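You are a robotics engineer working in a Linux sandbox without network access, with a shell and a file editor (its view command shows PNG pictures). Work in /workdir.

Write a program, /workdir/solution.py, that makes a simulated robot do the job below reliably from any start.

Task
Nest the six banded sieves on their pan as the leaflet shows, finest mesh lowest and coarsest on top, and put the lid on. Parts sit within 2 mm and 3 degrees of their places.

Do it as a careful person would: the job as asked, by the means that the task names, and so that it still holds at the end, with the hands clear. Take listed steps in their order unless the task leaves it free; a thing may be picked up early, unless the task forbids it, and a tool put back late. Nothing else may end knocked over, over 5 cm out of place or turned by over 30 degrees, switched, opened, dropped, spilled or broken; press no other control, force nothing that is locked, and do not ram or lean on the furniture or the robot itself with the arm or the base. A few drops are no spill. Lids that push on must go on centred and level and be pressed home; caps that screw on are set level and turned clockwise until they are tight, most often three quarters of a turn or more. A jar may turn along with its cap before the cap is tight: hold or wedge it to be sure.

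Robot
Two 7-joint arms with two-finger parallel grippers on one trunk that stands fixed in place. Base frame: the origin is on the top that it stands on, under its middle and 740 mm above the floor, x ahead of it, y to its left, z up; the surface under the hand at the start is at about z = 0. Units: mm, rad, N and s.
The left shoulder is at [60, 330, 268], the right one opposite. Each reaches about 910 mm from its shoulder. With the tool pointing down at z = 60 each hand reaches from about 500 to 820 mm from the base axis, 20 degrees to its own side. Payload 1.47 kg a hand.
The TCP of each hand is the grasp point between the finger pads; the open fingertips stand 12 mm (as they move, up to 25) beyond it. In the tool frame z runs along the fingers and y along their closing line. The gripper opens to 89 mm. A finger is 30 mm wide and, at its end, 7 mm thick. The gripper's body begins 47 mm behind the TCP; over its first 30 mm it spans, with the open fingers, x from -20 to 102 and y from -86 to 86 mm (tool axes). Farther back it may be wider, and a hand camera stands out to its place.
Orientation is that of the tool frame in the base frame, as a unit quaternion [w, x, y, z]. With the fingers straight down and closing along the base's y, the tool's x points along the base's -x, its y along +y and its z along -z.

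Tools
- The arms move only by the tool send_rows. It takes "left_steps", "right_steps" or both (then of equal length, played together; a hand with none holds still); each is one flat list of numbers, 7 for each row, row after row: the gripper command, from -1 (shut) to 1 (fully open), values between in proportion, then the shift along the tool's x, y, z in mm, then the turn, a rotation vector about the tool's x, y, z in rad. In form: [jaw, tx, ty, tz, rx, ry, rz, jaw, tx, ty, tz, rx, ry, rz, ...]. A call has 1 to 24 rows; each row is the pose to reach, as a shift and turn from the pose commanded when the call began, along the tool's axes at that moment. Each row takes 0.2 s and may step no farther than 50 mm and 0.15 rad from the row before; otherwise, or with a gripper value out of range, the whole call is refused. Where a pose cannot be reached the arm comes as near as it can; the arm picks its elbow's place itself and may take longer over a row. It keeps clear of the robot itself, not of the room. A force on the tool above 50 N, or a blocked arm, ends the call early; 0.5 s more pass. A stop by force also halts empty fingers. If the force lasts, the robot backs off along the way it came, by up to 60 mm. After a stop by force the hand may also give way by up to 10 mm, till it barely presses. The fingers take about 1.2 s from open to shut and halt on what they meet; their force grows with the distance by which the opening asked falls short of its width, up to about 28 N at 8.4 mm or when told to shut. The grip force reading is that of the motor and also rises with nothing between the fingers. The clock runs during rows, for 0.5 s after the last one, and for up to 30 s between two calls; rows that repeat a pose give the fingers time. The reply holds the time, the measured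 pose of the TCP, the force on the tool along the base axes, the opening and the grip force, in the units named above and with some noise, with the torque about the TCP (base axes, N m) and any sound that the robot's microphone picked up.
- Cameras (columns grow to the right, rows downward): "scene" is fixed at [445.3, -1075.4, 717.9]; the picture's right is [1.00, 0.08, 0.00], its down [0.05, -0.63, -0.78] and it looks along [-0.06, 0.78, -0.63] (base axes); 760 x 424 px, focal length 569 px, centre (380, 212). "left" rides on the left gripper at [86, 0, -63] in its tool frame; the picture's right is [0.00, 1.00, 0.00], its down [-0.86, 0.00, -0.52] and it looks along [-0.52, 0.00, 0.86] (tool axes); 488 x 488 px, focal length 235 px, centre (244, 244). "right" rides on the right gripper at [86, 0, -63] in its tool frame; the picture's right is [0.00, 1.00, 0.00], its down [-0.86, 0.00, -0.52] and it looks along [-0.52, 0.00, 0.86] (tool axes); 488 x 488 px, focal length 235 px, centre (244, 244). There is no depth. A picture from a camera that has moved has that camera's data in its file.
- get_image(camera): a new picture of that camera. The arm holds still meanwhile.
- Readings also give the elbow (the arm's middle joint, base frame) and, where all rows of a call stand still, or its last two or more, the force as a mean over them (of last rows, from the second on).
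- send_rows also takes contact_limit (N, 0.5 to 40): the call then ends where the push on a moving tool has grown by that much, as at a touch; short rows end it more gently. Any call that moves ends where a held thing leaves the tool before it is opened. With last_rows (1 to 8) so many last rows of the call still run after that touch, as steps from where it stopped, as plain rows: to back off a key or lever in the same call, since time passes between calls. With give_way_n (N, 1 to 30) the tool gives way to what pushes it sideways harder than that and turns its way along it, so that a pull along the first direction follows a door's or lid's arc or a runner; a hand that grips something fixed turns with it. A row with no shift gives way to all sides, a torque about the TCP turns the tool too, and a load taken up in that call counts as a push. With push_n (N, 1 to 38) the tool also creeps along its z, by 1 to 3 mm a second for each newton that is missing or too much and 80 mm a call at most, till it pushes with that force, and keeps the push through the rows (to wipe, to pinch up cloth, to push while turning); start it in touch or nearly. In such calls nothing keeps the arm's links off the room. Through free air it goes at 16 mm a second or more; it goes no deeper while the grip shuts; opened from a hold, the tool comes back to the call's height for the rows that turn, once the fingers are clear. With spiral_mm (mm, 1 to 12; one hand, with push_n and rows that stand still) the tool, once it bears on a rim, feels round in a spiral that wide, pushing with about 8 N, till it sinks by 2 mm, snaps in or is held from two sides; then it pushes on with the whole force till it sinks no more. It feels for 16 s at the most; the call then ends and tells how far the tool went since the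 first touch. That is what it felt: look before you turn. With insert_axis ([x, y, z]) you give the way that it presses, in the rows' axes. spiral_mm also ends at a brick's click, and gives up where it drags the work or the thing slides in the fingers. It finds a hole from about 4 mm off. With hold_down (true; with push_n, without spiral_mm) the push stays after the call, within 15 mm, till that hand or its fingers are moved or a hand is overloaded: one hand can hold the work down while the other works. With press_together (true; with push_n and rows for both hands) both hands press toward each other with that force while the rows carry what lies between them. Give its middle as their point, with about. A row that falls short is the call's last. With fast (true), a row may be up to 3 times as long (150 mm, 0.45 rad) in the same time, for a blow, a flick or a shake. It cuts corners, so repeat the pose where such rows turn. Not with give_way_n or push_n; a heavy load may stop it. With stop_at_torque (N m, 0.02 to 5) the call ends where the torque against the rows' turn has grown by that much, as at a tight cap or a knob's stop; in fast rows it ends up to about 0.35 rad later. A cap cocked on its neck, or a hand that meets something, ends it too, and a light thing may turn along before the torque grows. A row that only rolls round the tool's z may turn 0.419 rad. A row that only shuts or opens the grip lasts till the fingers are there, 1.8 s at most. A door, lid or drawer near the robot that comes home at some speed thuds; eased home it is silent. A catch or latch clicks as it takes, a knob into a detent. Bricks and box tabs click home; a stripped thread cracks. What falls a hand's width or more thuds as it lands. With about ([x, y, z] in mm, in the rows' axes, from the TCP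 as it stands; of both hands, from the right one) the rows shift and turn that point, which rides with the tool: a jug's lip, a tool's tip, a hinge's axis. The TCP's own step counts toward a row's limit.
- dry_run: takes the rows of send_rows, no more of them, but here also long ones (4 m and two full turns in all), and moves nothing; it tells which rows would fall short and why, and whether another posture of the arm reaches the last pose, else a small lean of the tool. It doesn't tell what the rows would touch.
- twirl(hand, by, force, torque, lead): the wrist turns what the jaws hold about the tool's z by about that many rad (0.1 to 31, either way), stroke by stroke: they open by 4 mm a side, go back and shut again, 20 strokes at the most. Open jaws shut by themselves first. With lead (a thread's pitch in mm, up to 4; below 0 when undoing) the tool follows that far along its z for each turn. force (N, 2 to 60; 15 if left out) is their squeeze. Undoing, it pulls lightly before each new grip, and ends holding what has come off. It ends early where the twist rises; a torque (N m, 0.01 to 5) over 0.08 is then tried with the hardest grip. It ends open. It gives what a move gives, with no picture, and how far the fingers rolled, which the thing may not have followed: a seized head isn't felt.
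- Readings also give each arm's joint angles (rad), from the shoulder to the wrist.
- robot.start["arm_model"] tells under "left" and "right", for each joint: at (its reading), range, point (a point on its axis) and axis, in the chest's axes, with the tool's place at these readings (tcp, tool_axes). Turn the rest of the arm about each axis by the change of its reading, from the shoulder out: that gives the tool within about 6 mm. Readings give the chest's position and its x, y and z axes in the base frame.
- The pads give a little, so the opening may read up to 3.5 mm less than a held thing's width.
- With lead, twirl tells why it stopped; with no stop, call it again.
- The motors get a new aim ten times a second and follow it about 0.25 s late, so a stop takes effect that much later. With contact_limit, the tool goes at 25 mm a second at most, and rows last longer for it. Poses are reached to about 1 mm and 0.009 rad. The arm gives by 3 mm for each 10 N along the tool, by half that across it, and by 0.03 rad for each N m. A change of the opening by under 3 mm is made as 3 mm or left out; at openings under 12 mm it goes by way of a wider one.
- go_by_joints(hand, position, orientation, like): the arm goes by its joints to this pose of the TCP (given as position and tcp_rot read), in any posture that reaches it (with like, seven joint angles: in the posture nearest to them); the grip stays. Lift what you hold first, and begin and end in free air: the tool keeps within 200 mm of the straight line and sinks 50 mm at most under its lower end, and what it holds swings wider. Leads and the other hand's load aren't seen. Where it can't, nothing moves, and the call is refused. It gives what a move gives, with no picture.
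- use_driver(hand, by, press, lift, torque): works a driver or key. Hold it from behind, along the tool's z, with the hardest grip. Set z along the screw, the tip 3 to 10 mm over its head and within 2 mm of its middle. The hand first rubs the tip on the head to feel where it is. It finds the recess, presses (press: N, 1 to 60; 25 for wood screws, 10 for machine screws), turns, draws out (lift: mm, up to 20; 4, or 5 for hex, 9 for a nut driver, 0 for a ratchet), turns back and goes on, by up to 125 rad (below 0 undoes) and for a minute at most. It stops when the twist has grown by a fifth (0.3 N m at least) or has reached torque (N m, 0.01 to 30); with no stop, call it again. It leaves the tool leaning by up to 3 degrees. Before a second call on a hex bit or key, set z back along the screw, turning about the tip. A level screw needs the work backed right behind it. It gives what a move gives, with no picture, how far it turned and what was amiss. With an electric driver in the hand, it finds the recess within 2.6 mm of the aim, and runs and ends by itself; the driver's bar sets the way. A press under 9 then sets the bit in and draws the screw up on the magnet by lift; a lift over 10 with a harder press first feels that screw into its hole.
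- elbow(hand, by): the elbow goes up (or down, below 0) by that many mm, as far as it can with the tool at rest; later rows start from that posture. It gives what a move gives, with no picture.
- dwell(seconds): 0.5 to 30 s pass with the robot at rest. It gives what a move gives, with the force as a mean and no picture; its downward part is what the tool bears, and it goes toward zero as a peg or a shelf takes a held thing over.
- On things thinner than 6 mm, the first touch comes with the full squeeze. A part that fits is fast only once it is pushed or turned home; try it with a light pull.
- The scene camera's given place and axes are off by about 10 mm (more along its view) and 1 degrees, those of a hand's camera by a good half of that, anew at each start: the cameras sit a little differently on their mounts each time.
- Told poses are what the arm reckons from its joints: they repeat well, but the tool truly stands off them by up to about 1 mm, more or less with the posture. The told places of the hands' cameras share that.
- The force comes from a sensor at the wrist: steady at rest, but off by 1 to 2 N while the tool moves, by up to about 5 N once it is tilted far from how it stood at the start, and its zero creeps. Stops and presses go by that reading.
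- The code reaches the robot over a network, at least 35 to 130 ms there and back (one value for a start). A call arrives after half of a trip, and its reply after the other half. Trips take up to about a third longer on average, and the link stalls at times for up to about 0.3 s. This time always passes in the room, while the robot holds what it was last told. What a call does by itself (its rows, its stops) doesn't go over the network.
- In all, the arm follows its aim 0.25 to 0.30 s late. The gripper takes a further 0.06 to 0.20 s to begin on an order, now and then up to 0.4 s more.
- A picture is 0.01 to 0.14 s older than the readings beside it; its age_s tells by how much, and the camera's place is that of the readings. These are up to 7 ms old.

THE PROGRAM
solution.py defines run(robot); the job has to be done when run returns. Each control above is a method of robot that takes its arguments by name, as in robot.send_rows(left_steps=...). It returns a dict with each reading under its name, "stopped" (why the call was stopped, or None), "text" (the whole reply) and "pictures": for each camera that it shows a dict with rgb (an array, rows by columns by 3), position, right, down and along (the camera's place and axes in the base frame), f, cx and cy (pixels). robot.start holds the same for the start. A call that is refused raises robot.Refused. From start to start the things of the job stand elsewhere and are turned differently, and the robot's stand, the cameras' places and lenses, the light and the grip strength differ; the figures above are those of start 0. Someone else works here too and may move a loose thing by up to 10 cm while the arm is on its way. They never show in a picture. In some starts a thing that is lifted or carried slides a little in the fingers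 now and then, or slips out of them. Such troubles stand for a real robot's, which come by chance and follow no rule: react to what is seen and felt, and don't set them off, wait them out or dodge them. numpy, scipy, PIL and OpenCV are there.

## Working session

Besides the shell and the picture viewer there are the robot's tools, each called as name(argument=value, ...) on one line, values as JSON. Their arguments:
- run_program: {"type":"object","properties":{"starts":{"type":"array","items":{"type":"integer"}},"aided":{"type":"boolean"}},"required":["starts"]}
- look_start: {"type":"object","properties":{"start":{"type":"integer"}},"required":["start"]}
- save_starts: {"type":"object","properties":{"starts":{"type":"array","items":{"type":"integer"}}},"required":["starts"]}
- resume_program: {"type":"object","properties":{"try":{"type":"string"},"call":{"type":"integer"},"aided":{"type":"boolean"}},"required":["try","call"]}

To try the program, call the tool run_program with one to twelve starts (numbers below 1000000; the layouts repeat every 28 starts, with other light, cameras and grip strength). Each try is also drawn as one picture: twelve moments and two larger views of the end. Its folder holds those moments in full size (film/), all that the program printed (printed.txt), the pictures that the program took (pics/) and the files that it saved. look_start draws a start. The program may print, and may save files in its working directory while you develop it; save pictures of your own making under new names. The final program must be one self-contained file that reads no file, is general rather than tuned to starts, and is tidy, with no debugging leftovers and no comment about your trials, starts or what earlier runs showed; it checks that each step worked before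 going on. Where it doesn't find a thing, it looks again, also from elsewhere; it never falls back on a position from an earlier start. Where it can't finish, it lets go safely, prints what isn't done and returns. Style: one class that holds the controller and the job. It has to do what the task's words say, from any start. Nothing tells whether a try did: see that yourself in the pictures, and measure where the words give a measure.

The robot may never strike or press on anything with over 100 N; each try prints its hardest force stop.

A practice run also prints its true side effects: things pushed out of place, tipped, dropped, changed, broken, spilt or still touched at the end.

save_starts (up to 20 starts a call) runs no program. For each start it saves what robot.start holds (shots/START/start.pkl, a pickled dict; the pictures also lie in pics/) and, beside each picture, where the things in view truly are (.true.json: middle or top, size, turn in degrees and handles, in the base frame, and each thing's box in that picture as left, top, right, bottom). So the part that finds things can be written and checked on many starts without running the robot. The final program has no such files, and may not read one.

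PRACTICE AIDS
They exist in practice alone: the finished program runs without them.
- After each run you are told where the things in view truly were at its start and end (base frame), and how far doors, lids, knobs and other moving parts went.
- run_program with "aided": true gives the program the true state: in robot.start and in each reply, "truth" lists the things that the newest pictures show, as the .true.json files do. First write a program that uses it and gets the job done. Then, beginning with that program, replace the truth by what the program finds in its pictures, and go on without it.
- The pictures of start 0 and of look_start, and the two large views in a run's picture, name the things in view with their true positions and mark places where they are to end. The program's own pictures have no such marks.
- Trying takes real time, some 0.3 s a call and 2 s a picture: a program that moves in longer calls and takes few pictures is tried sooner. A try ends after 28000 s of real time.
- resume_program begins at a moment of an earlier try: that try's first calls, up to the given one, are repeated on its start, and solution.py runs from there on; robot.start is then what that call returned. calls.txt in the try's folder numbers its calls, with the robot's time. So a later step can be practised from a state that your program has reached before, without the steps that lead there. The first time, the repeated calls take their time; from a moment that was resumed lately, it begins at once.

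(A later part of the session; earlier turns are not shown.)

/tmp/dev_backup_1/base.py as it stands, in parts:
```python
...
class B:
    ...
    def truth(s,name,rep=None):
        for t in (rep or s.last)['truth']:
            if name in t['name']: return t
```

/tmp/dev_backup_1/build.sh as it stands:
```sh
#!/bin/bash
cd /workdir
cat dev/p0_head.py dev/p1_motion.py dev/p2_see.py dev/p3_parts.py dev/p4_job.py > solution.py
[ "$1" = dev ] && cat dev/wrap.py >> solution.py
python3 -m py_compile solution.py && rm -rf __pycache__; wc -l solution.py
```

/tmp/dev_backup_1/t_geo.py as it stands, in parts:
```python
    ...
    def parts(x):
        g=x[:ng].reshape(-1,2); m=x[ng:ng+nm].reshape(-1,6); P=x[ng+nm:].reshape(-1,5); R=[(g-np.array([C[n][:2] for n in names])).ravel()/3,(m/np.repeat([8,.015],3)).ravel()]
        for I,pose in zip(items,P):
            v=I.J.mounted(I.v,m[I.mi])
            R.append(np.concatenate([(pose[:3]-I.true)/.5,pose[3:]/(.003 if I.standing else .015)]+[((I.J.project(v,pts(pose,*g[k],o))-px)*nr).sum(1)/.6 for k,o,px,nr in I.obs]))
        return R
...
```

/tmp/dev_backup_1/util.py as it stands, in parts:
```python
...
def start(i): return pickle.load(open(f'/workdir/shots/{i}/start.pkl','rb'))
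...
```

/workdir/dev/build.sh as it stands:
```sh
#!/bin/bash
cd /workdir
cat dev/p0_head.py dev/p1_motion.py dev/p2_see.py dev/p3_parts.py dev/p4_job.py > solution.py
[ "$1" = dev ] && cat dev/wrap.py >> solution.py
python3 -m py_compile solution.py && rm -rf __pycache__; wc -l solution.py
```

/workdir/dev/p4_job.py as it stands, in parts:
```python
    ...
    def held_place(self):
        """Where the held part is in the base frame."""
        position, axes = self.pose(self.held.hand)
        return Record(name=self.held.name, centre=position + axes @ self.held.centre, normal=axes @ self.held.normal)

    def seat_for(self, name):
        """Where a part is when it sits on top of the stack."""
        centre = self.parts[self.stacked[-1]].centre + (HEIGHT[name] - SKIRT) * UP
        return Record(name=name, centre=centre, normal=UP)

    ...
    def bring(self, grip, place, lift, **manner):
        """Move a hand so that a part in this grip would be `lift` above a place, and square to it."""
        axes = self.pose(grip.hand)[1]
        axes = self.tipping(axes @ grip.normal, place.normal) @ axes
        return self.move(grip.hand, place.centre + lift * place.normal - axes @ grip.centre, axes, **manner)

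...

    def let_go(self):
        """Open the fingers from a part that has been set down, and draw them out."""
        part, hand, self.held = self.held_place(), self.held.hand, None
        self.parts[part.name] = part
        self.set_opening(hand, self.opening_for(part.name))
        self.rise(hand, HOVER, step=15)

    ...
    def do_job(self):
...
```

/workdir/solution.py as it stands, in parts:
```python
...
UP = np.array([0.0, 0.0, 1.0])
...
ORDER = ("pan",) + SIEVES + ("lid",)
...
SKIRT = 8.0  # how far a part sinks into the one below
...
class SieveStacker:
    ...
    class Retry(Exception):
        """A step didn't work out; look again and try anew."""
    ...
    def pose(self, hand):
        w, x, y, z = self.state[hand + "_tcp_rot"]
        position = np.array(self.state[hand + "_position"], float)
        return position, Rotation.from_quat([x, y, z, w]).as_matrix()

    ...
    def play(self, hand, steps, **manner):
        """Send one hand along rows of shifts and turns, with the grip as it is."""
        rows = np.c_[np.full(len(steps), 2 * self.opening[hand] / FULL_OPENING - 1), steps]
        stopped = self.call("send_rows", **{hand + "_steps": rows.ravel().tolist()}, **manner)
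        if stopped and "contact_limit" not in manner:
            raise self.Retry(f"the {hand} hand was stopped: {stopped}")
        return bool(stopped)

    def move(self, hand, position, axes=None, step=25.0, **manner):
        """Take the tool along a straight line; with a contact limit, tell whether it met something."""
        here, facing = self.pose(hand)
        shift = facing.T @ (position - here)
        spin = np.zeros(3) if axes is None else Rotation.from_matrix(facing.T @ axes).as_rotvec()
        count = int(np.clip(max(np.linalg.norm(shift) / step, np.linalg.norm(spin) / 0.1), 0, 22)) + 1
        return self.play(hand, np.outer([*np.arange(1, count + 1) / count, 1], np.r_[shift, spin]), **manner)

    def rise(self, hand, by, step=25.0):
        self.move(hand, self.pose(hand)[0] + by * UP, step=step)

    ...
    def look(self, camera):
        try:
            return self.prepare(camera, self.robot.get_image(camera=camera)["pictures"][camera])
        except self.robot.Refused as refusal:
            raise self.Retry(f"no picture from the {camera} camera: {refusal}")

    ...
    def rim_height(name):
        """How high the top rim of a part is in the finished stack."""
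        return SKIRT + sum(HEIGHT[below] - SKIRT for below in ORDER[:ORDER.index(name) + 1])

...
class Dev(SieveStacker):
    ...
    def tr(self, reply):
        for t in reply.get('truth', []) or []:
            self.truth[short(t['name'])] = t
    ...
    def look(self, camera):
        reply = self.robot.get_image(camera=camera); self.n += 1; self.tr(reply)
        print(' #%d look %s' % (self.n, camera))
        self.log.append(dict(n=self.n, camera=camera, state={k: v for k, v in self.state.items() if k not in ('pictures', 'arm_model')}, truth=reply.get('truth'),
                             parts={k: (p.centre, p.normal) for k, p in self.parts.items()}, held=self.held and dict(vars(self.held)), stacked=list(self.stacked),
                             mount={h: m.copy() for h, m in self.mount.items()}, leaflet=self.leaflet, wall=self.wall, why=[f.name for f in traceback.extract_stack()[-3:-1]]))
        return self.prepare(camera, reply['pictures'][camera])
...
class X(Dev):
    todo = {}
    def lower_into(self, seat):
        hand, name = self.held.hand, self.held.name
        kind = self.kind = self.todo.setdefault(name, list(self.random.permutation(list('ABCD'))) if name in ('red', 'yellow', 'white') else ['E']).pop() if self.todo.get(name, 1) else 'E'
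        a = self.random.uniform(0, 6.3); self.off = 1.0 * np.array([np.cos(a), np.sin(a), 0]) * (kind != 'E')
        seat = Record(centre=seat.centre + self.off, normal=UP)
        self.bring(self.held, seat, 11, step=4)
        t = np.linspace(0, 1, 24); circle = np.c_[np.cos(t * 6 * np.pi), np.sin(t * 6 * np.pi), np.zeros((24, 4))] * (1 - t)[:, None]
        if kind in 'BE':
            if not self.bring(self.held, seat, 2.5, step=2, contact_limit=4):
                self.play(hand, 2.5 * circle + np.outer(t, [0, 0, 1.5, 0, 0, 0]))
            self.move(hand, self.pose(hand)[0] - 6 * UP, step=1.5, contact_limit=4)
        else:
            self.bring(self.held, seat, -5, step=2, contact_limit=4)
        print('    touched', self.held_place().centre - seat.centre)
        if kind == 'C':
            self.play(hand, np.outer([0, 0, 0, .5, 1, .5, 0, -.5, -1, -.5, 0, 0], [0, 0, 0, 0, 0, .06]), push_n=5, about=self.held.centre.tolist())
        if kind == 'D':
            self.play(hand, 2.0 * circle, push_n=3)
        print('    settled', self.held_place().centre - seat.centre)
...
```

```bash
cd /workdir/dev; python3 - <<'E'
s=open('p4_job.py').read()
s=s.replace('''    def let_go(self):
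''','''    def lower_into(self, seat):
        """Ease the held part down into a seat, in shrinking circles so that its skirt finds the middle."""
        hand, name = self.held.hand, self.held.name
        self.bring(self.held, seat, SKIRT + 3, step=4)
        if not self.bring(self.held, seat, 2.5, step=2, contact_limit=4):
            share = np.linspace(0, 1, 24)
            circles = 2.5 * (1 - share) * [np.cos(6 * np.pi * share), np.sin(6 * np.pi * share)]
            self.play(hand, np.c_[circles.T, 1.5 * share, np.zeros((24, 3))])
        self.move(hand, self.pose(hand)[0] - 6 * UP, step=1.5, contact_limit=4)
        if self.held_place().centre[2] > seat.centre[2] + SKIRT / 2:
            raise self.Retry(f"the {name} part caught on a rim")

    def let_go(self):
''')
open('p4_job.py','w').write(s)
E
cat > x_press.py <<'E'

class X(Dev):
    def lower_into(self, seat):
        hand, name = self.held.hand, self.held.name
        self.kind = 'AE'[int(abs(self.robot.start['left_position'][0]) * 10) % 2]
        if self.kind == 'E':
            super().lower_into(seat)
        else:
            self.bring(self.held, seat, 11, step=4)
            self.bring(self.held, seat, -5, step=2, contact_limit=4)
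        print('    touched', self.kind, name, self.held_place().centre - seat.centre)
        if name != 'lid': return
        def report(tag):
            z1 = self.pose(hand)[0][2]
            self.rise(hand, 3 + 0.3 * self.f)
            self.move(hand, self.pose(hand)[0] - 12 * UP, step=1, contact_limit=2)
            self.look('scene')
            print('PRESS', self.kind, tag, 'pressed z %.1f touch z %.1f' % (z1, self.pose(hand)[0][2]), [(n, self.truth[n]['centre'][2], self.truth[n]['tilt']) for n in ORDER])
        t = np.linspace(0, 1, 24); circle = np.c_[np.cos(t * 6 * np.pi), np.sin(t * 6 * np.pi), np.zeros((24, 4))] * np.minimum(1 - t, 8 * t)[:, None]
        twist = np.outer([0, 0, 0, 0, .5, 1, .5, 0, -.5, -1, -.5, 0, .5, 1, .5, 0, -.5, -1, -.5, 0, 0], [0, 0, 0, 0, 0, .15])
        self.f = 0; report('none')
        for tag, rows, f in (('10N', np.zeros((12, 6)), 10), ('twist10', twist, 10), ('20N', np.zeros((12, 6)), 20), ('circle10', 2 * circle, 10), ('twist20', twist, 20)):
            self.f = f
            self.play(hand, rows, push_n=f); report(tag)
    def sits(self, part):
        seat = self.seat_for(part.name); below = self.parts[self.stacked[-1]]
        if np.linalg.norm(part.centre - seat.centre) > 10: return False
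        print('RESULT', part.name, self.kind, 'miss', part.centre - seat.centre, 'abs %.2f' % (part.centre[2] - self.rim_height(part.name)), 'tilt', np.degrees(part.normal[:2]), 'below', np.degrees(below.normal[:2]), self.truth[part.name]['centre'])
        return super().sits(part) or part.name == 'lid'
def run(robot):
    job = X(robot); job.tr(robot.start)
    try: job.do_job()
    finally:
        pickle.dump(dict(log=job.log, start={k: v for k, v in robot.start.items() if k != 'pictures'}), open('log.pkl', 'wb'))
E
./build.sh dev; cat x_press.py >> ../solution.py; python3 -m py_compile ../solution.py
```

```text
1113 solution.py
```

run_program(starts=[1,3,6,9,10,11,12,41,28,30,33,35], aided=true)

```text
start 1: the program ran to its end; ended at 295 s after 210 calls; force stops 0; side effects: none; picture: runs/008_start1/film.png
truly, at the start (base frame, mm): red-banded sieve middle [344.0, -417.0, 19.0], turned 69.0 degrees; blue-banded sieve middle [116.0, 133.0, 19.0], turned -174.0 degrees; yellow-banded sieve middle [375.0, -243.0, 19.0], turned 129.0 degrees; green-banded sieve middle [326.0, -37.0, 19.0], turned 96.0 degrees; white-banded sieve middle [172.0, -535.0, 19.0], turned -142.0 degrees; black-banded sieve middle [74.0, -175.0, 19.0], turned -168.0 degrees; small sieve lid middle [358.0, -666.0, 17.0], turned 141.0 degrees; sieve stack leaflet middle [589.0, -161.0, 133.0], turned -96.0 degrees; sealed sample jar middle [660.0, 220.0, 57.0], turned -70.0 degrees
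truly, at the end (base frame, mm): red-banded sieve middle [226.0, -198.0, 41.0], turned 115.0 degrees; blue-banded sieve middle [226.0, -198.0, 71.0], turned 162.0 degrees; yellow-banded sieve middle [226.0, -198.0, 101.0], turned 138.0 degrees; green-banded sieve middle [227.0, -198.0, 132.0], turned 75.0 degrees; white-banded sieve middle [226.0, -198.0, 163.0], turned -77.0 degrees; black-banded sieve middle [226.0, -199.0, 194.0], turned 66.0 degrees; small sieve lid middle [226.0, -200.0, 222.0], turned -131.0 degrees; small sieve pan middle [226.0, -198.0, 15.0], turned -91.0 degrees; sieve stack leaflet middle [589.0, -161.0, 133.0], turned -96.0 degrees
 0.65 -1.02  0.01  2.75  0.01  1.39 -0.04] stopped in row 2 (right hand): the force on the tool changed 
 #199 look scene
PRESS A 20N pressed z 243.8 touch z 243.9 [('pan', 15.0, 0), ('red', 41.0, 0), ('blue', 71.0, 0), ('yellow', 101.0, 0), ('green', 132.0, 0), ('white', 163.0, 1), ('black', 194.0, 0), ('lid', 222.0, 0)]
 #200 t281.9 send r p[226.2, -198.8, 243.9] q[-0.002, 0.94, 0.341, 0.012] F[-0.8, -1.0, 9.5] o21.6 J[ 0.65 -1.01  0.02  2.75  0.01  1.38 -0.04]  
 #201 t282.9 send r p[226.2, -199.1, 244.7] q[-0.001, 0.94, 0.342, 0.009] F[0.3, 0.1, -0.9] o21.6 J[ 0.65 -1.01  0.02  2.74  0.01  1.39 -0.04]  
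 #202 t284.2 send r p[226.6, -198.8, 244.2] q[-0.002, 0.94, 0.341, 0.01] F[0.1, -0.1, 0.6] o21.6 J[ 0.65 -1.01  0.02  2.74  0.01  1.39 -0.04] stopped in row 4 (right hand): the force on the tool changed 
 #203 look scene
PRESS A circle10 pressed z 243.9 touch z 244.2 [('pan', 15.0, 0), ('red', 41.0, 0), ('blue', 71.0, 0), ('yellow', 101.0, 0), ('green', 132.0, 0), ('white', 163.0, 1), ('black', 194.0, 0), ('lid', 222.0, 1)]
 #204 t289.1 send r p[227.6, -197.9, 241.4] q[-0.003, 0.938, 0.346, 0.011] F[-1.8, -1.1, 18.4] o21.6 J[ 0.64 -1.    0.02  2.75  0.02  1.37 -0.06]  
 #205 t290.1 send r p[226.4, -199.1, 241.5] q[-0.003, 0.94, 0.342, 0.01] F[0.0, 0.3, 3.0] o21.6 J[ 0.64 -1.01  0.02  2.75  0.02  1.38 -0.05]  
 #206 t291.2 send r p[226.4, -199.1, 241.5] q[-0.002, 0.94, 0.342, 0.009] F[0.1, 0.2, 1.2] o21.6 J[ 0.64 -1.01  0.02  2.75  0.02  1.38 -0.05] stopped in row 3 (right hand): the force on the tool changed 
 #207 look scene
PRESS A twist20 pressed z 241.4 touch z 241.5 [('pan', 15.0, 0), ('red', 41.0, 0), ('blue', 71.0, 0), ('yellow', 101.0, 0), ('green', 132.0, 1), ('white', 163.0, 1), ('black', 194.0, 0), ('lid', 222.0, 0)]
    release lid c[ 226.4  -199.08  212.32] tilt[ 0.16 -0.12] seen 0.00 found 0.00 TRUE [226.0, -200.0, 222.0] tilt 0 err [ 0.42  0.9  -3.18]
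 #208 t292.6 send r p[226.4, -199.1, 241.4] q[-0.002, 0.94, 0.342, 0.009] F[0.3, 0.4, 0.2] o41.6 J[ 0.64 -1.01  0.02  2.75  0.02  1.38 -0.05]  
 #209 t294.5 send r p[226.4, -199.3, 311.7] q[-0.002, 0.94, 0.342, 0.009] F[0.3, 0.4, 0.3] o41.6 J[ 0.63 -0.97  0.02  2.53  0.02  1.56 -0.06]  
 #210 look right
    note lid c[ 225.62 -199.21  216.21] tilt[1.71 1.2 ] seen 1.00 found 0.92 TRUE [226.0, -200.0, 222.0] tilt 0 err [-0.18  0.93  0.7 ]
RESULT lid A miss [0.28 0.61 0.35] abs 4.21 tilt [1.71 1.2 ] below [ 0.24 -0.33] [226.0, -200.0, 222.0]
The sieves are nested on their pan, with the lid on.

start 3: the program ran to its end; ended at 192 s after 113 calls; force stops 0; side effects: none; picture: runs/008_start3/film.png
truly, at the start (base frame, mm): red-banded sieve middle [402.0, -50.0, 19.0], turned -28.0 degrees; blue-banded sieve middle [-140.0, 190.0, 19.0], turned -132.0 degrees; yellow-banded sieve middle [280.0, -204.0, 19.0], turned 86.0 degrees; green-banded sieve middle [148.0, 214.0, 19.0], turned 62.0 degrees; white-banded sieve middle [334.0, -384.0, 19.0], turned -89.0 degrees; black-banded sieve middle [277.0, 60.0, 19.0], turned 7.0 degrees; small sieve lid middle [560.0, -131.0, 17.0], turned -151.0 degrees; sieve stack leaflet middle [418.0, 204.0, 133.0], turned -44.0 degrees; small sieve pan middle [159.0, -53.0, 15.0], turned -45.0 degrees; moisture tin middle [792.0, -99.0, 19.0], turned -45.0 degrees
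truly, at the end (base frame, mm): red-banded sieve middle [159.0, -53.0, 41.0], turned 1.0 degrees; blue-banded sieve middle [159.0, -53.0, 71.0], turned -133.0 degrees; yellow-banded sieve middle [159.0, -53.0, 101.0], turned 114.0 degrees; green-banded sieve middle [148.0, 214.0, 19.0], turned 62.0 degrees; white-banded sieve middle [334.0, -384.0, 19.0], turned -89.0 degrees; black-banded sieve middle [277.0, 60.0, 19.0], turned 7.0 degrees; small sieve lid middle [560.0, -131.0, 17.0], turned -151.0 degrees; small sieve pan middle [159.0, -53.0, 15.0], turned -45.0 degrees; sieve stack leaflet middle [418.0, 204.0, 133.0], turned -44.0 degrees
2  2.69  0.02  0.89 -0.51]  
 #105 look right
    held yellow c[159.59 -51.97 152.94] tilt[ 0.03 -0.24] seen 0.00 found 0.00 TRUE [159.0, -52.0, 133.0] tilt 0 err [0.58 0.11 0.94]
      in tool [  0.83 -49.8    1.58] [-0.16 -0.22]
    note blue c[158.91 -53.1   90.35] tilt[ 0.02 -0.09] seen 0.33 found 1.00 TRUE [159.0, -53.0, 71.0] tilt 0 err [-0.1  -0.07  0.35]
 #106 t179.2 send r p[208.3, -54.0, 140.6] q[0.001, 0.707, 0.707, -0.004] F[-0.3, -0.2, -1.3] o5.2 J[ 1.05 -0.41  0.03  2.71  0.02  0.85 -0.5 ]  
 #107 t180.4 send r p[208.2, -53.8, 132.6] q[-0.001, 0.707, 0.707, -0.001] F[-0.1, -0.1, -1.5] o5.2 J[ 1.05 -0.4   0.03  2.73  0.02  0.81 -0.51]  
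 #108 t182.1 send r p[209.2, -54.2, 124.3] q[-0.001, 0.707, 0.707, -0.001] F[0.0, 0.0, -1.2] o5.2 J[ 1.04 -0.38  0.03  2.73  0.02  0.78 -0.51]  
 #109 t187.6 send r p[209.3, -54.2, 123.1] q[0.002, 0.707, 0.707, -0.003] F[0.0, 0.3, -1.5] o5.2 J[ 1.04 -0.37  0.03  2.73  0.01  0.78 -0.51]  
 #110 t188.8 send r p[209.6, -53.8, 121.9] q[0.001, 0.707, 0.707, -0.003] F[-0.2, -0.3, 0.1] o5.2 J[ 1.04 -0.36  0.03  2.73  0.02  0.78 -0.51] stopped in row 3 (right hand): the force on the tool changed 
    touched E yellow [0.89 0.12 0.11]
    release yellow c[159.79 -52.98 120.46] tilt[-0.05  0.17] seen 0.00 found 0.00 TRUE [159.0, -52.0, 133.0] tilt 0 err [  0.81  -1.03 -31.54]
 #111 t190.2 send r p[209.6, -53.7, 121.9] q[0.001, 0.707, 0.707, -0.003] F[-0.1, 0.1, -0.2] o24.1 J[ 1.04 -0.36  0.03  2.73  0.02  0.78 -0.51]  
 #112 t191.9 send r p[209.5, -53.4, 191.8] q[0.001, 0.707, 0.707, -0.003] F[-0.2, -0.1, -0.6] o24.1 J[ 1.04 -0.5   0.04  2.61  0.02  1.03 -0.51]  
 #113 look right
    note yellow c[159.58 -53.15 120.28] tilt[0.21 0.14] seen 0.88 found 1.00 TRUE [159.0, -53.0, 101.0] tilt 0 err [ 0.51 -0.2   0.28]
RESULT yellow E miss [ 0.67 -0.06 -0.07] abs 0.28 tilt [0.21 0.14] below [ 0.02 -0.09] [159.0, -53.0, 101.0]
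PLAN green None 0.2s
Trying again: no way to bring the green part to the stack.
PLAN green None 0.2s
Trying again: no way to bring the green part to the stack.
PLAN green None 0.2s
Trying again: no way to bring the green part to the stack.
PLAN green None 0.2s
Trying again: no way to bring the green part to the stack.
PLAN green None 0.2s
Trying again: no way to bring the green part to the stack.
PLAN green None 0.2s
Trying again: no way to bring the green part to the stack.
PLAN green None 0.2s
Trying again: no way to bring the green part to the stack.
Not done: green, white, black, lid not on the stack.

start 6: the program ran to its end; ended at 311 s after 218 calls; force stops 0; side effects: none; picture: runs/008_start6/film.png
truly, at the start (base frame, mm): red-banded sieve middle [418.0, -245.0, 19.0], turned -27.0 degrees; blue-banded sieve middle [383.0, 172.0, 19.0], turned -178.0 degrees; yellow-banded sieve middle [117.0, -161.0, 19.0], turned -168.0 degrees; green-banded sieve middle [161.0, 49.0, 19.0], turned 142.0 degrees; white-banded sieve middle [191.0, -447.0, 19.0], turned -41.0 degrees; black-banded sieve middle [404.0, 34.0, 19.0], turned 99.0 degrees; small sieve lid middle [415.0, -505.0, 17.0], turned 123.0 degrees; sieve stack leaflet middle [634.0, -120.0, 133.0], turned -83.0 degrees; small sieve pan middle [275.0, -150.0, 15.0], turned -90.0 degrees
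truly, at the end (base frame, mm): red-banded sieve middle [277.0, -150.0, 42.0], turned -40.0 degrees; blue-banded sieve middle [277.0, -150.0, 72.0], turned 140.0 degrees; yellow-banded sieve middle [277.0, -149.0, 102.0], turned -130.0 degrees; green-banded sieve middle [277.0, -149.0, 132.0], turned 141.0 degrees; white-banded sieve middle [277.0, -148.0, 162.0], turned 73.0 degrees; black-banded sieve middle [278.0, -148.0, 192.0], turned 96.0 degrees; small sieve lid middle [277.0, -148.0, 219.0], turned -175.0 degrees; small sieve pan middle [277.0, -150.0, 15.0], turned -91.0 degrees; sieve stack leaflet middle [634.0, -120.0, 133.0], turned -83.0 degrees
 -0.68  0.04  2.6   0.03  1.22 -0.03] stopped in row 3 (right hand): the force on the tool changed 
 #207 look scene
PRESS A 20N pressed z 240.8 touch z 241.1 [('pan', 15.0, 0), ('red', 42.0, 1), ('blue', 72.0, 1), ('yellow', 102.0, 1), ('green', 132.0, 1), ('white', 162.0, 1), ('black', 192.0, 1), ('lid', 219.0, 1)]
 #208 t298.1 send r p[277.6, -147.6, 240.8] q[-0.003, 0.939, 0.343, 0.008] F[-0.6, 0.7, 9.4] o21.6 J[ 0.65 -0.69  0.04  2.6   0.03  1.21 -0.03]  
 #209 t299.1 send r p[276.4, -148.6, 241.1] q[-0.004, 0.939, 0.343, 0.005] F[0.2, 0.4, -0.5] o21.6 J[ 0.65 -0.69  0.04  2.6   0.03  1.22 -0.03]  
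 #210 t300.4 send r p[276.7, -148.3, 240.9] q[-0.003, 0.939, 0.343, 0.005] F[0.2, 0.2, 0.5] o21.6 J[ 0.65 -0.69  0.04  2.6   0.03  1.22 -0.03] stopped in row 3 (right hand): the force on the tool changed 
 #211 look scene
PRESS A circle10 pressed z 240.8 touch z 240.9 [('pan', 15.0, 0), ('red', 42.0, 1), ('blue', 72.0, 1), ('yellow', 102.0, 1), ('green', 132.0, 1), ('white', 162.0, 1), ('black', 192.0, 1), ('lid', 219.0, 1)]
 #212 t305.3 send r p[279.1, -146.3, 238.6] q[-0.001, 0.938, 0.348, 0.009] F[-0.9, -1.0, 18.8] o21.6 J[ 0.64 -0.68  0.05  2.6   0.03  1.2  -0.04]  
 #213 t306.3 send r p[277.8, -147.6, 238.5] q[-0.001, 0.939, 0.343, 0.007] F[1.0, 1.0, 3.5] o21.6 J[ 0.64 -0.68  0.05  2.6   0.03  1.21 -0.04]  
 #214 t307.6 send r p[277.5, -147.7, 238.5] q[0.0, 0.939, 0.343, 0.006] F[-0.1, 0.4, 1.0] o21.6 J[ 0.64 -0.68  0.05  2.6   0.03  1.21 -0.04] stopped in row 4 (right hand): the force on the tool changed 
 #215 look scene
PRESS A twist20 pressed z 238.6 touch z 238.5 [('pan', 15.0, 0), ('red', 42.0, 1), ('blue', 72.0, 1), ('yellow', 102.0, 1), ('green', 132.0, 1), ('white', 162.0, 1), ('black', 192.0, 1), ('lid', 219.0, 1)]
    release lid c[ 277.19 -148.02  208.01] tilt[-0.07  0.23] seen 0.00 found 0.00 TRUE [277.0, -148.0, 219.0] tilt 1 err [ 0.19  0.01 -4.49]
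 #216 t309.2 send r p[277.6, -147.7, 238.4] q[0.0, 0.939, 0.343, 0.006] F[0.2, 0.5, 0.3] o41.6 J[ 0.64 -0.68  0.05  2.6   0.03  1.21 -0.03]  
 #217 t311.0 send r p[277.6, -148.2, 308.3] q[-0.002, 0.939, 0.343, 0.004] F[0.2, 0.3, 0.6] o41.6 J[ 0.63 -0.69  0.05  2.4   0.03  1.42 -0.04]  
 #218 look right
    note lid c[ 277.55 -147.82  212.37] tilt[1.55 2.54] seen 0.95 found 0.97 TRUE [277.0, -148.0, 219.0] tilt 1 err [ 0.73  0.47 -0.14]
RESULT lid A miss [ 1.41  1.   -0.42] abs 0.37 tilt [1.55 2.54] below [-0.49  0.24] [277.0, -148.0, 219.0]
The sieves are nested on their pan, with the lid on.

start 9: the program ran to its end; ended at 435 s after 278 calls; force stops 0; side effects: none; picture: runs/008_start9/film.png
truly, at the start (base frame, mm): red-banded sieve middle [340.0, -35.0, 19.0], turned 52.0 degrees; blue-banded sieve middle [32.0, 168.0, 19.0], turned -36.0 degrees; yellow-banded sieve middle [312.0, -223.0, 19.0], turned -45.0 degrees; green-banded sieve middle [170.0, 42.0, 19.0], turned 165.0 degrees; white-banded sieve middle [286.0, -402.0, 19.0], turned -141.0 degrees; black-banded sieve middle [53.0, -133.0, 19.0], turned -47.0 degrees; small sieve lid middle [463.0, -116.0, 17.0], turned -37.0 degrees; sieve stack leaflet middle [541.0, 111.0, 133.0], turned -44.0 degrees; small sieve pan middle [230.0, -124.0, 15.0], turned -45.0 degrees
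truly, at the end (base frame, mm): red-banded sieve middle [233.0, -123.0, 41.0], turned 61.0 degrees; blue-banded sieve middle [233.0, -123.0, 71.0], turned -162.0 degrees; yellow-banded sieve middle [233.0, -123.0, 101.0], turned -26.0 degrees; green-banded sieve middle [233.0, -123.0, 131.0], turned 133.0 degrees; white-banded sieve middle [233.0, -123.0, 161.0], turned -92.0 degrees; black-banded sieve middle [233.0, -123.0, 191.0], turned 44.0 degrees; small sieve lid middle [232.0, -124.0, 219.0], turned -16.0 degrees; small sieve pan middle [233.0, -123.0, 15.0], turned -52.0 degrees; sieve stack leaflet middle [541.0, 111.0, 133.0], turned -44.0 degrees
2 -0.73  0.05  2.62  0.02  1.25 -0.02] stopped in row 3 (right hand): the force on the tool changed 
 #267 look scene
PRESS E 20N pressed z 240.3 touch z 240.2 [('pan', 15.0, 0), ('red', 41.0, 0), ('blue', 71.0, 0), ('yellow', 101.0, 0), ('green', 131.0, 0), ('white', 161.0, 0), ('black', 192.0, 1), ('lid', 219.0, 1)]
 #268 t421.8 send r p[233.7, -121.7, 239.9] q[0.005, 0.906, 0.423, 0.006] F[-0.1, -2.5, 10.7] o22.1 J[ 0.82 -0.73  0.06  2.62  0.03  1.24 -0.02]  
 #269 t422.8 send r p[233.3, -123.2, 240.0] q[0.005, 0.906, 0.423, 0.003] F[-0.7, -0.4, 0.3] o22.1 J[ 0.81 -0.73  0.06  2.62  0.03  1.25 -0.02]  
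 #270 t424.0 send r p[233.4, -123.2, 240.0] q[0.005, 0.906, 0.423, 0.003] F[-0.2, -0.2, 0.3] o22.1 J[ 0.81 -0.73  0.06  2.62  0.03  1.25 -0.02] stopped in row 3 (right hand): the force on the tool changed 
 #271 look scene
PRESS E circle10 pressed z 239.9 touch z 240.0 [('pan', 15.0, 0), ('red', 41.0, 0), ('blue', 71.0, 0), ('yellow', 101.0, 0), ('green', 131.0, 0), ('white', 161.0, 0), ('black', 192.0, 1), ('lid', 219.0, 1)]
 #272 t428.9 send r p[234.9, -121.1, 237.9] q[0.001, 0.904, 0.427, 0.004] F[-0.2, -0.7, 16.9] o22.1 J[ 0.8  -0.72  0.06  2.62  0.04  1.23 -0.04]  
 #273 t429.9 send r p[233.8, -122.7, 238.0] q[0.001, 0.907, 0.422, 0.004] F[0.3, 2.0, 2.0] o22.1 J[ 0.8  -0.73  0.07  2.63  0.04  1.24 -0.04]  
 #274 t430.9 send r p[233.8, -122.7, 238.0] q[0.002, 0.907, 0.422, 0.003] F[0.2, 0.2, 0.7] o22.1 J[ 0.8  -0.73  0.07  2.63  0.04  1.24 -0.04] stopped in row 2 (right hand): the force on the tool changed 
 #275 look scene
PRESS E twist20 pressed z 237.9 touch z 238.0 [('pan', 15.0, 0), ('red', 41.0, 0), ('blue', 71.0, 0), ('yellow', 101.0, 0), ('green', 131.0, 0), ('white', 161.0, 0), ('black', 191.0, 0), ('lid', 219.0, 0)]
    release lid c[ 233.12 -123.11  209.16] tilt[-0.21 -0.19] seen 0.00 found 0.00 TRUE [233.0, -124.0, 219.0] tilt 0 err [ 0.1   0.87 -3.34]
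 #276 t432.9 send r p[233.9, -122.6, 237.9] q[0.005, 0.907, 0.422, 0.0] F[0.1, -0.5, -0.1] o41.5 J[ 0.8  -0.72  0.07  2.62  0.04  1.24 -0.04]  
 #277 t434.7 send r p[233.3, -123.0, 308.1] q[0.005, 0.907, 0.422, 0.0] F[0.0, -0.5, -0.1] o41.5 J[ 0.79 -0.73  0.07  2.42  0.04  1.45 -0.04]  
 #278 look right
    note lid c[ 232.96 -123.54  212.86] tilt[0.55 0.41] seen 1.00 found 0.94 TRUE [232.0, -124.0, 219.0] tilt 0 err [1.02 0.51 0.36]
RESULT lid E miss [ 0.95 -0.01 -0.66] abs 0.86 tilt [0.55 0.41] below [-0.44 -0.29] [232.0, -124.0, 219.0]
The sieves are nested on their pan, with the lid on.

start 10: the program ran to its end; ended at 547 s after 276 calls; force stops 0; side effects: none; picture: runs/008_start10/film.png
truly, at the start (base frame, mm): red-banded sieve middle [436.0, -354.0, 19.0], turned 176.0 degrees; blue-banded sieve middle [290.0, 83.0, 19.0], turned 171.0 degrees; yellow-banded sieve middle [291.0, -409.0, 19.0], turned -83.0 degrees; green-banded sieve middle [434.0, -123.0, 19.0], turned -93.0 degrees; white-banded sieve middle [145.0, -574.0, 19.0], turned -179.0 degrees; black-banded sieve middle [275.0, -105.0, 19.0], turned -100.0 degrees; small sieve lid middle [552.0, -563.0, 17.0], turned 54.0 degrees; sieve stack leaflet middle [620.0, -251.0, 133.0], turned -89.0 degrees; small sieve pan middle [275.0, -250.0, 15.0], turned -90.0 degrees; sealed sample jar middle [710.0, 170.0, 57.0], turned -70.0 degrees; sealed sample jar middle [690.0, 280.0, 57.0], turned -90.0 degrees
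truly, at the end (base frame, mm): red-banded sieve middle [436.0, -354.0, 19.0], turned 176.0 degrees; blue-banded sieve middle [290.0, 83.0, 19.0], turned 171.0 degrees; yellow-banded sieve middle [291.0, -409.0, 19.0], turned -83.0 degrees; green-banded sieve middle [434.0, -123.0, 19.0], turned -93.0 degrees; white-banded sieve middle [145.0, -574.0, 19.0], turned -179.0 degrees; black-banded sieve middle [275.0, -105.0, 19.0], turned -100.0 degrees; small sieve lid middle [552.0, -563.0, 17.0], turned 54.0 degrees; long limestone core middle [245.0, 830.0, 26.0], turned -90.0 degrees; short ribbed board middle [245.0, 885.0, 7.0], turned -90.0 degrees
 l p[279.4, 125.6, 330.1] q[0.001, 0.811, 0.585, 0.001] F[0.0, 0.1, 0.2] o88.8 J[ 0.77 -0.61 -0.02  2.3  -0.01  1.46  2.01] JERR 0.02  
 #255 look left
 #256 t507.4 go_b l p[154.2, 45.6, 329.9] q[0.002, 0.056, 0.998, 0.0] F[0.1, 0.2, 0.2] o88.8 J[ 1.25 -0.61  0.01  2.29 -0.    1.46 -2.  ] JERR 0.01  
 #257 look left
 #258 t513.5 go_b l p[229.7, -183.1, 330.4] q[-0.002, 0.931, 0.364, 0.002] F[0.1, 0.3, 0.4] o88.8 J[ 1.2   0.22  0.07  1.47 -0.02  1.45  2.01] JERR 0.06  
 #259 look left
    note red c[ 447.1  -356.09   38.  ] tilt[0. 0.] seen 1.00 found 1.00 TRUE [436.0, -354.0, 19.0] tilt 0 err [11.1  -2.09  0.  ]
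 #260 t520.0 go_b l p[286.6, -23.3, 330.3] q[0.001, -0.073, 0.997, 0.001] F[0.0, 0.2, 0.2] o88.8 J[ 0.98 -0.2   0.02  1.96  0.    1.38 -2.  ] JERR 0.02  
 #261 look left
 #262 t526.4 go_b l p[154.2, 44.8, 330.0] q[0.002, 0.93, 0.367, 0.0] F[0.0, -0.1, 0.2] o88.8 J[ 1.26 -0.61 -0.01  2.3  -0.01  1.45  2.01] JERR 0.01  
 #263 look left
 #264 t529.3 go_b l p[339.2, 220.0, 329.8] q[0.001, 0.845, 0.534, 0.0] F[0.0, 0.1, 0.3] o88.8 J[ 0.36 -0.61  0.01  2.29  0.01  1.46  1.49] JERR 0.02  
 #265 t531.1 go_b l p[322.7, 473.5, 330.2] q[-0.001, 0.732, 0.681, -0.001] F[0.0, 0.1, 0.2] o88.8 J[-0.5  -0.61 -0.    2.29 -0.    1.46  1.  ] JERR 0.00  
 #266 look left
 #267 t534.4 go_b l p[323.4, 186.5, 330.1] q[0.001, 0.732, 0.681, -0.001] F[0.1, 0.2, 0.2] o88.8 J[ 0.52 -0.61 -0.01  2.29 -0.01  1.46  2.  ] JERR 0.02  
 #268 look left
 #269 t537.0 go_b l p[80.8, 30.9, 329.9] q[0.001, 0.969, -0.249, 0.002] F[0.0, 0.0, 0.0] o88.8 J[ 1.44 -0.61  0.05  2.3   0.03  1.46  0.97] JERR 0.06  
 #270 look left
 #271 t539.3 go_b l p[81.3, 31.3, 329.9] q[0.002, 0.969, 0.248, 0.001] F[0.2, 0.1, 0.2] o88.8 J[ 1.52 -0.61 -0.01  2.3  -0.01  1.46  2.01] JERR 0.02  
 #272 look left
    note lid c[ 294.15 -122.26   10.  ] tilt[0. 0.] seen 1.00 found 1.00 TRUE [552.0, -563.0, 17.0] tilt 0 err [-257.85  440.74   -0.5 ]
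 #273 t542.7 go_b l p[322.3, 186.3, 329.3] q[-0.001, 0.915, 0.404, 0.001] F[0.0, 0.0, 0.2] o88.8 J[ 0.5  -0.61 -0.    2.3  -0.    1.46  1.33] JERR 0.01  
 #274 t544.6 go_b l p[323.1, 473.4, 329.9] q[-0.001, 0.834, 0.551, 0.002] F[0.0, -0.1, 0.2] o88.8 J[-0.49 -0.61 -0.    2.3  -0.01  1.46  0.67] JERR 0.00  
 #275 t546.5 go_b l p[80.7, 629.0, 329.8] q[0.0, 0.732, 0.681, -0.001] F[0.3, 0.0, 0.2] o88.8 J[-1.46 -0.61 -0.03  2.29 -0.02  1.46  0.02] JERR 0.04  
 #276 look left
Trying again: not found: white.
Not done: red, blue, yellow, green, white, black, lid not on the stack.

start 11: the program ran to its end; ended at 290 s after 216 calls; force stops 0; side effects: none; picture: runs/008_start11/film.png
truly, at the start (base frame, mm): red-banded sieve middle [374.0, -126.0, 19.0], turned -169.0 degrees; blue-banded sieve middle [-31.0, -183.0, 19.0], turned 45.0 degrees; yellow-banded sieve middle [485.0, -354.0, 19.0], turned 43.0 degrees; green-banded sieve middle [142.0, 58.0, 19.0], turned 51.0 degrees; white-banded sieve middle [297.0, -535.0, 19.0], turned 11.0 degrees; black-banded sieve middle [143.0, -198.0, 19.0], turned 52.0 degrees; small sieve lid middle [639.0, -422.0, 17.0], turned 17.0 degrees; sieve stack leaflet middle [548.0, -3.0, 133.0], turned -44.0 degrees; small sieve pan middle [301.0, -265.0, 15.0], turned -45.0 degrees
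truly, at the end (base frame, mm): red-banded sieve middle [302.0, -265.0, 41.0], turned 160.0 degrees; blue-banded sieve middle [302.0, -265.0, 72.0], turned -118.0 degrees; yellow-banded sieve middle [302.0, -265.0, 102.0], turned 60.0 degrees; green-banded sieve middle [302.0, -265.0, 133.0], turned -23.0 degrees; white-banded sieve middle [301.0, -265.0, 163.0], turned 69.0 degrees; black-banded sieve middle [301.0, -265.0, 193.0], turned -66.0 degrees; small sieve lid middle [300.0, -265.0, 220.0], turned 44.0 degrees; small sieve pan middle [302.0, -265.0, 15.0], turned -46.0 degrees; sealed sample jar middle [311.0, 339.0, 57.0], turned -25.0 degrees; sieve stack leaflet middle [548.0, -3.0, 133.0], turned -44.0 degrees; sealed sample jar middle [219.0, 403.0, 57.0], turned -45.0 degrees
0.24 -0.83  0.03  2.67 -0.    1.29  0.09] stopped in row 2 (right hand): the force on the tool changed 
 #205 look scene
PRESS A 20N pressed z 242.2 touch z 242.4 [('pan', 15.0, 0), ('red', 41.0, 0), ('blue', 72.0, 0), ('yellow', 102.0, 0), ('green', 133.0, 1), ('white', 163.0, 1), ('black', 194.0, 2), ('lid', 222.0, 2)]
 #206 t277.3 send r p[301.9, -264.7, 242.1] q[0.01, 0.996, 0.089, 0.009] F[-1.8, -0.1, 8.9] o21.5 J[ 0.24 -0.82  0.03  2.67  0.    1.28  0.09]  
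 #207 t278.3 send r p[301.1, -265.3, 242.2] q[0.012, 0.996, 0.089, 0.005] F[0.1, 0.0, -1.5] o21.5 J[ 0.24 -0.82  0.03  2.66  0.    1.29  0.09]  
 #208 t279.6 send r p[301.4, -265.0, 241.8] q[0.011, 0.996, 0.09, 0.005] F[-0.2, 0.0, -0.4] o21.5 J[ 0.24 -0.82  0.03  2.66  0.    1.29  0.09] stopped in row 4 (right hand): the force on the tool changed 
 #209 look scene
PRESS A circle10 pressed z 242.1 touch z 241.8 [('pan', 15.0, 0), ('red', 41.0, 0), ('blue', 72.0, 0), ('yellow', 102.0, 0), ('green', 133.0, 1), ('white', 163.0, 1), ('black', 193.0, 1), ('lid', 221.0, 2)]
 #210 t284.4 send r p[303.7, -264.2, 239.6] q[0.007, 0.996, 0.092, 0.011] F[-2.7, 1.0, 18.2] o21.5 J[ 0.24 -0.82  0.03  2.68  0.01  1.27  0.07]  
 #211 t285.4 send r p[302.6, -265.1, 239.7] q[0.007, 0.996, 0.087, 0.01] F[0.3, 0.5, 2.1] o21.5 J[ 0.24 -0.83  0.03  2.68  0.01  1.27  0.08]  
 #212 t286.4 send r p[302.2, -265.1, 239.8] q[0.007, 0.996, 0.087, 0.009] F[0.0, 0.2, -0.3] o21.5 J[ 0.24 -0.83  0.03  2.68  0.01  1.28  0.08] stopped in row 2 (right hand): the force on the tool changed 
 #213 look scene
PRESS A twist20 pressed z 239.6 touch z 239.8 [('pan', 15.0, 0), ('red', 41.0, 0), ('blue', 72.0, 1), ('yellow', 102.0, 1), ('green', 133.0, 1), ('white', 163.0, 1), ('black', 193.0, 1), ('lid', 221.0, 1)]
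    release lid c[ 302.09 -265.53  210.47] tilt[-0.4  -0.42] seen 0.00 found 0.00 TRUE [301.0, -266.0, 221.0] tilt 1 err [ 1.05  0.42 -4.03]
 #214 t287.8 send r p[301.7, -265.4, 239.9] q[0.01, 0.996, 0.087, 0.004] F[0.3, -0.3, -0.6] o41.4 J[ 0.24 -0.82  0.04  2.67  0.    1.28  0.08]  
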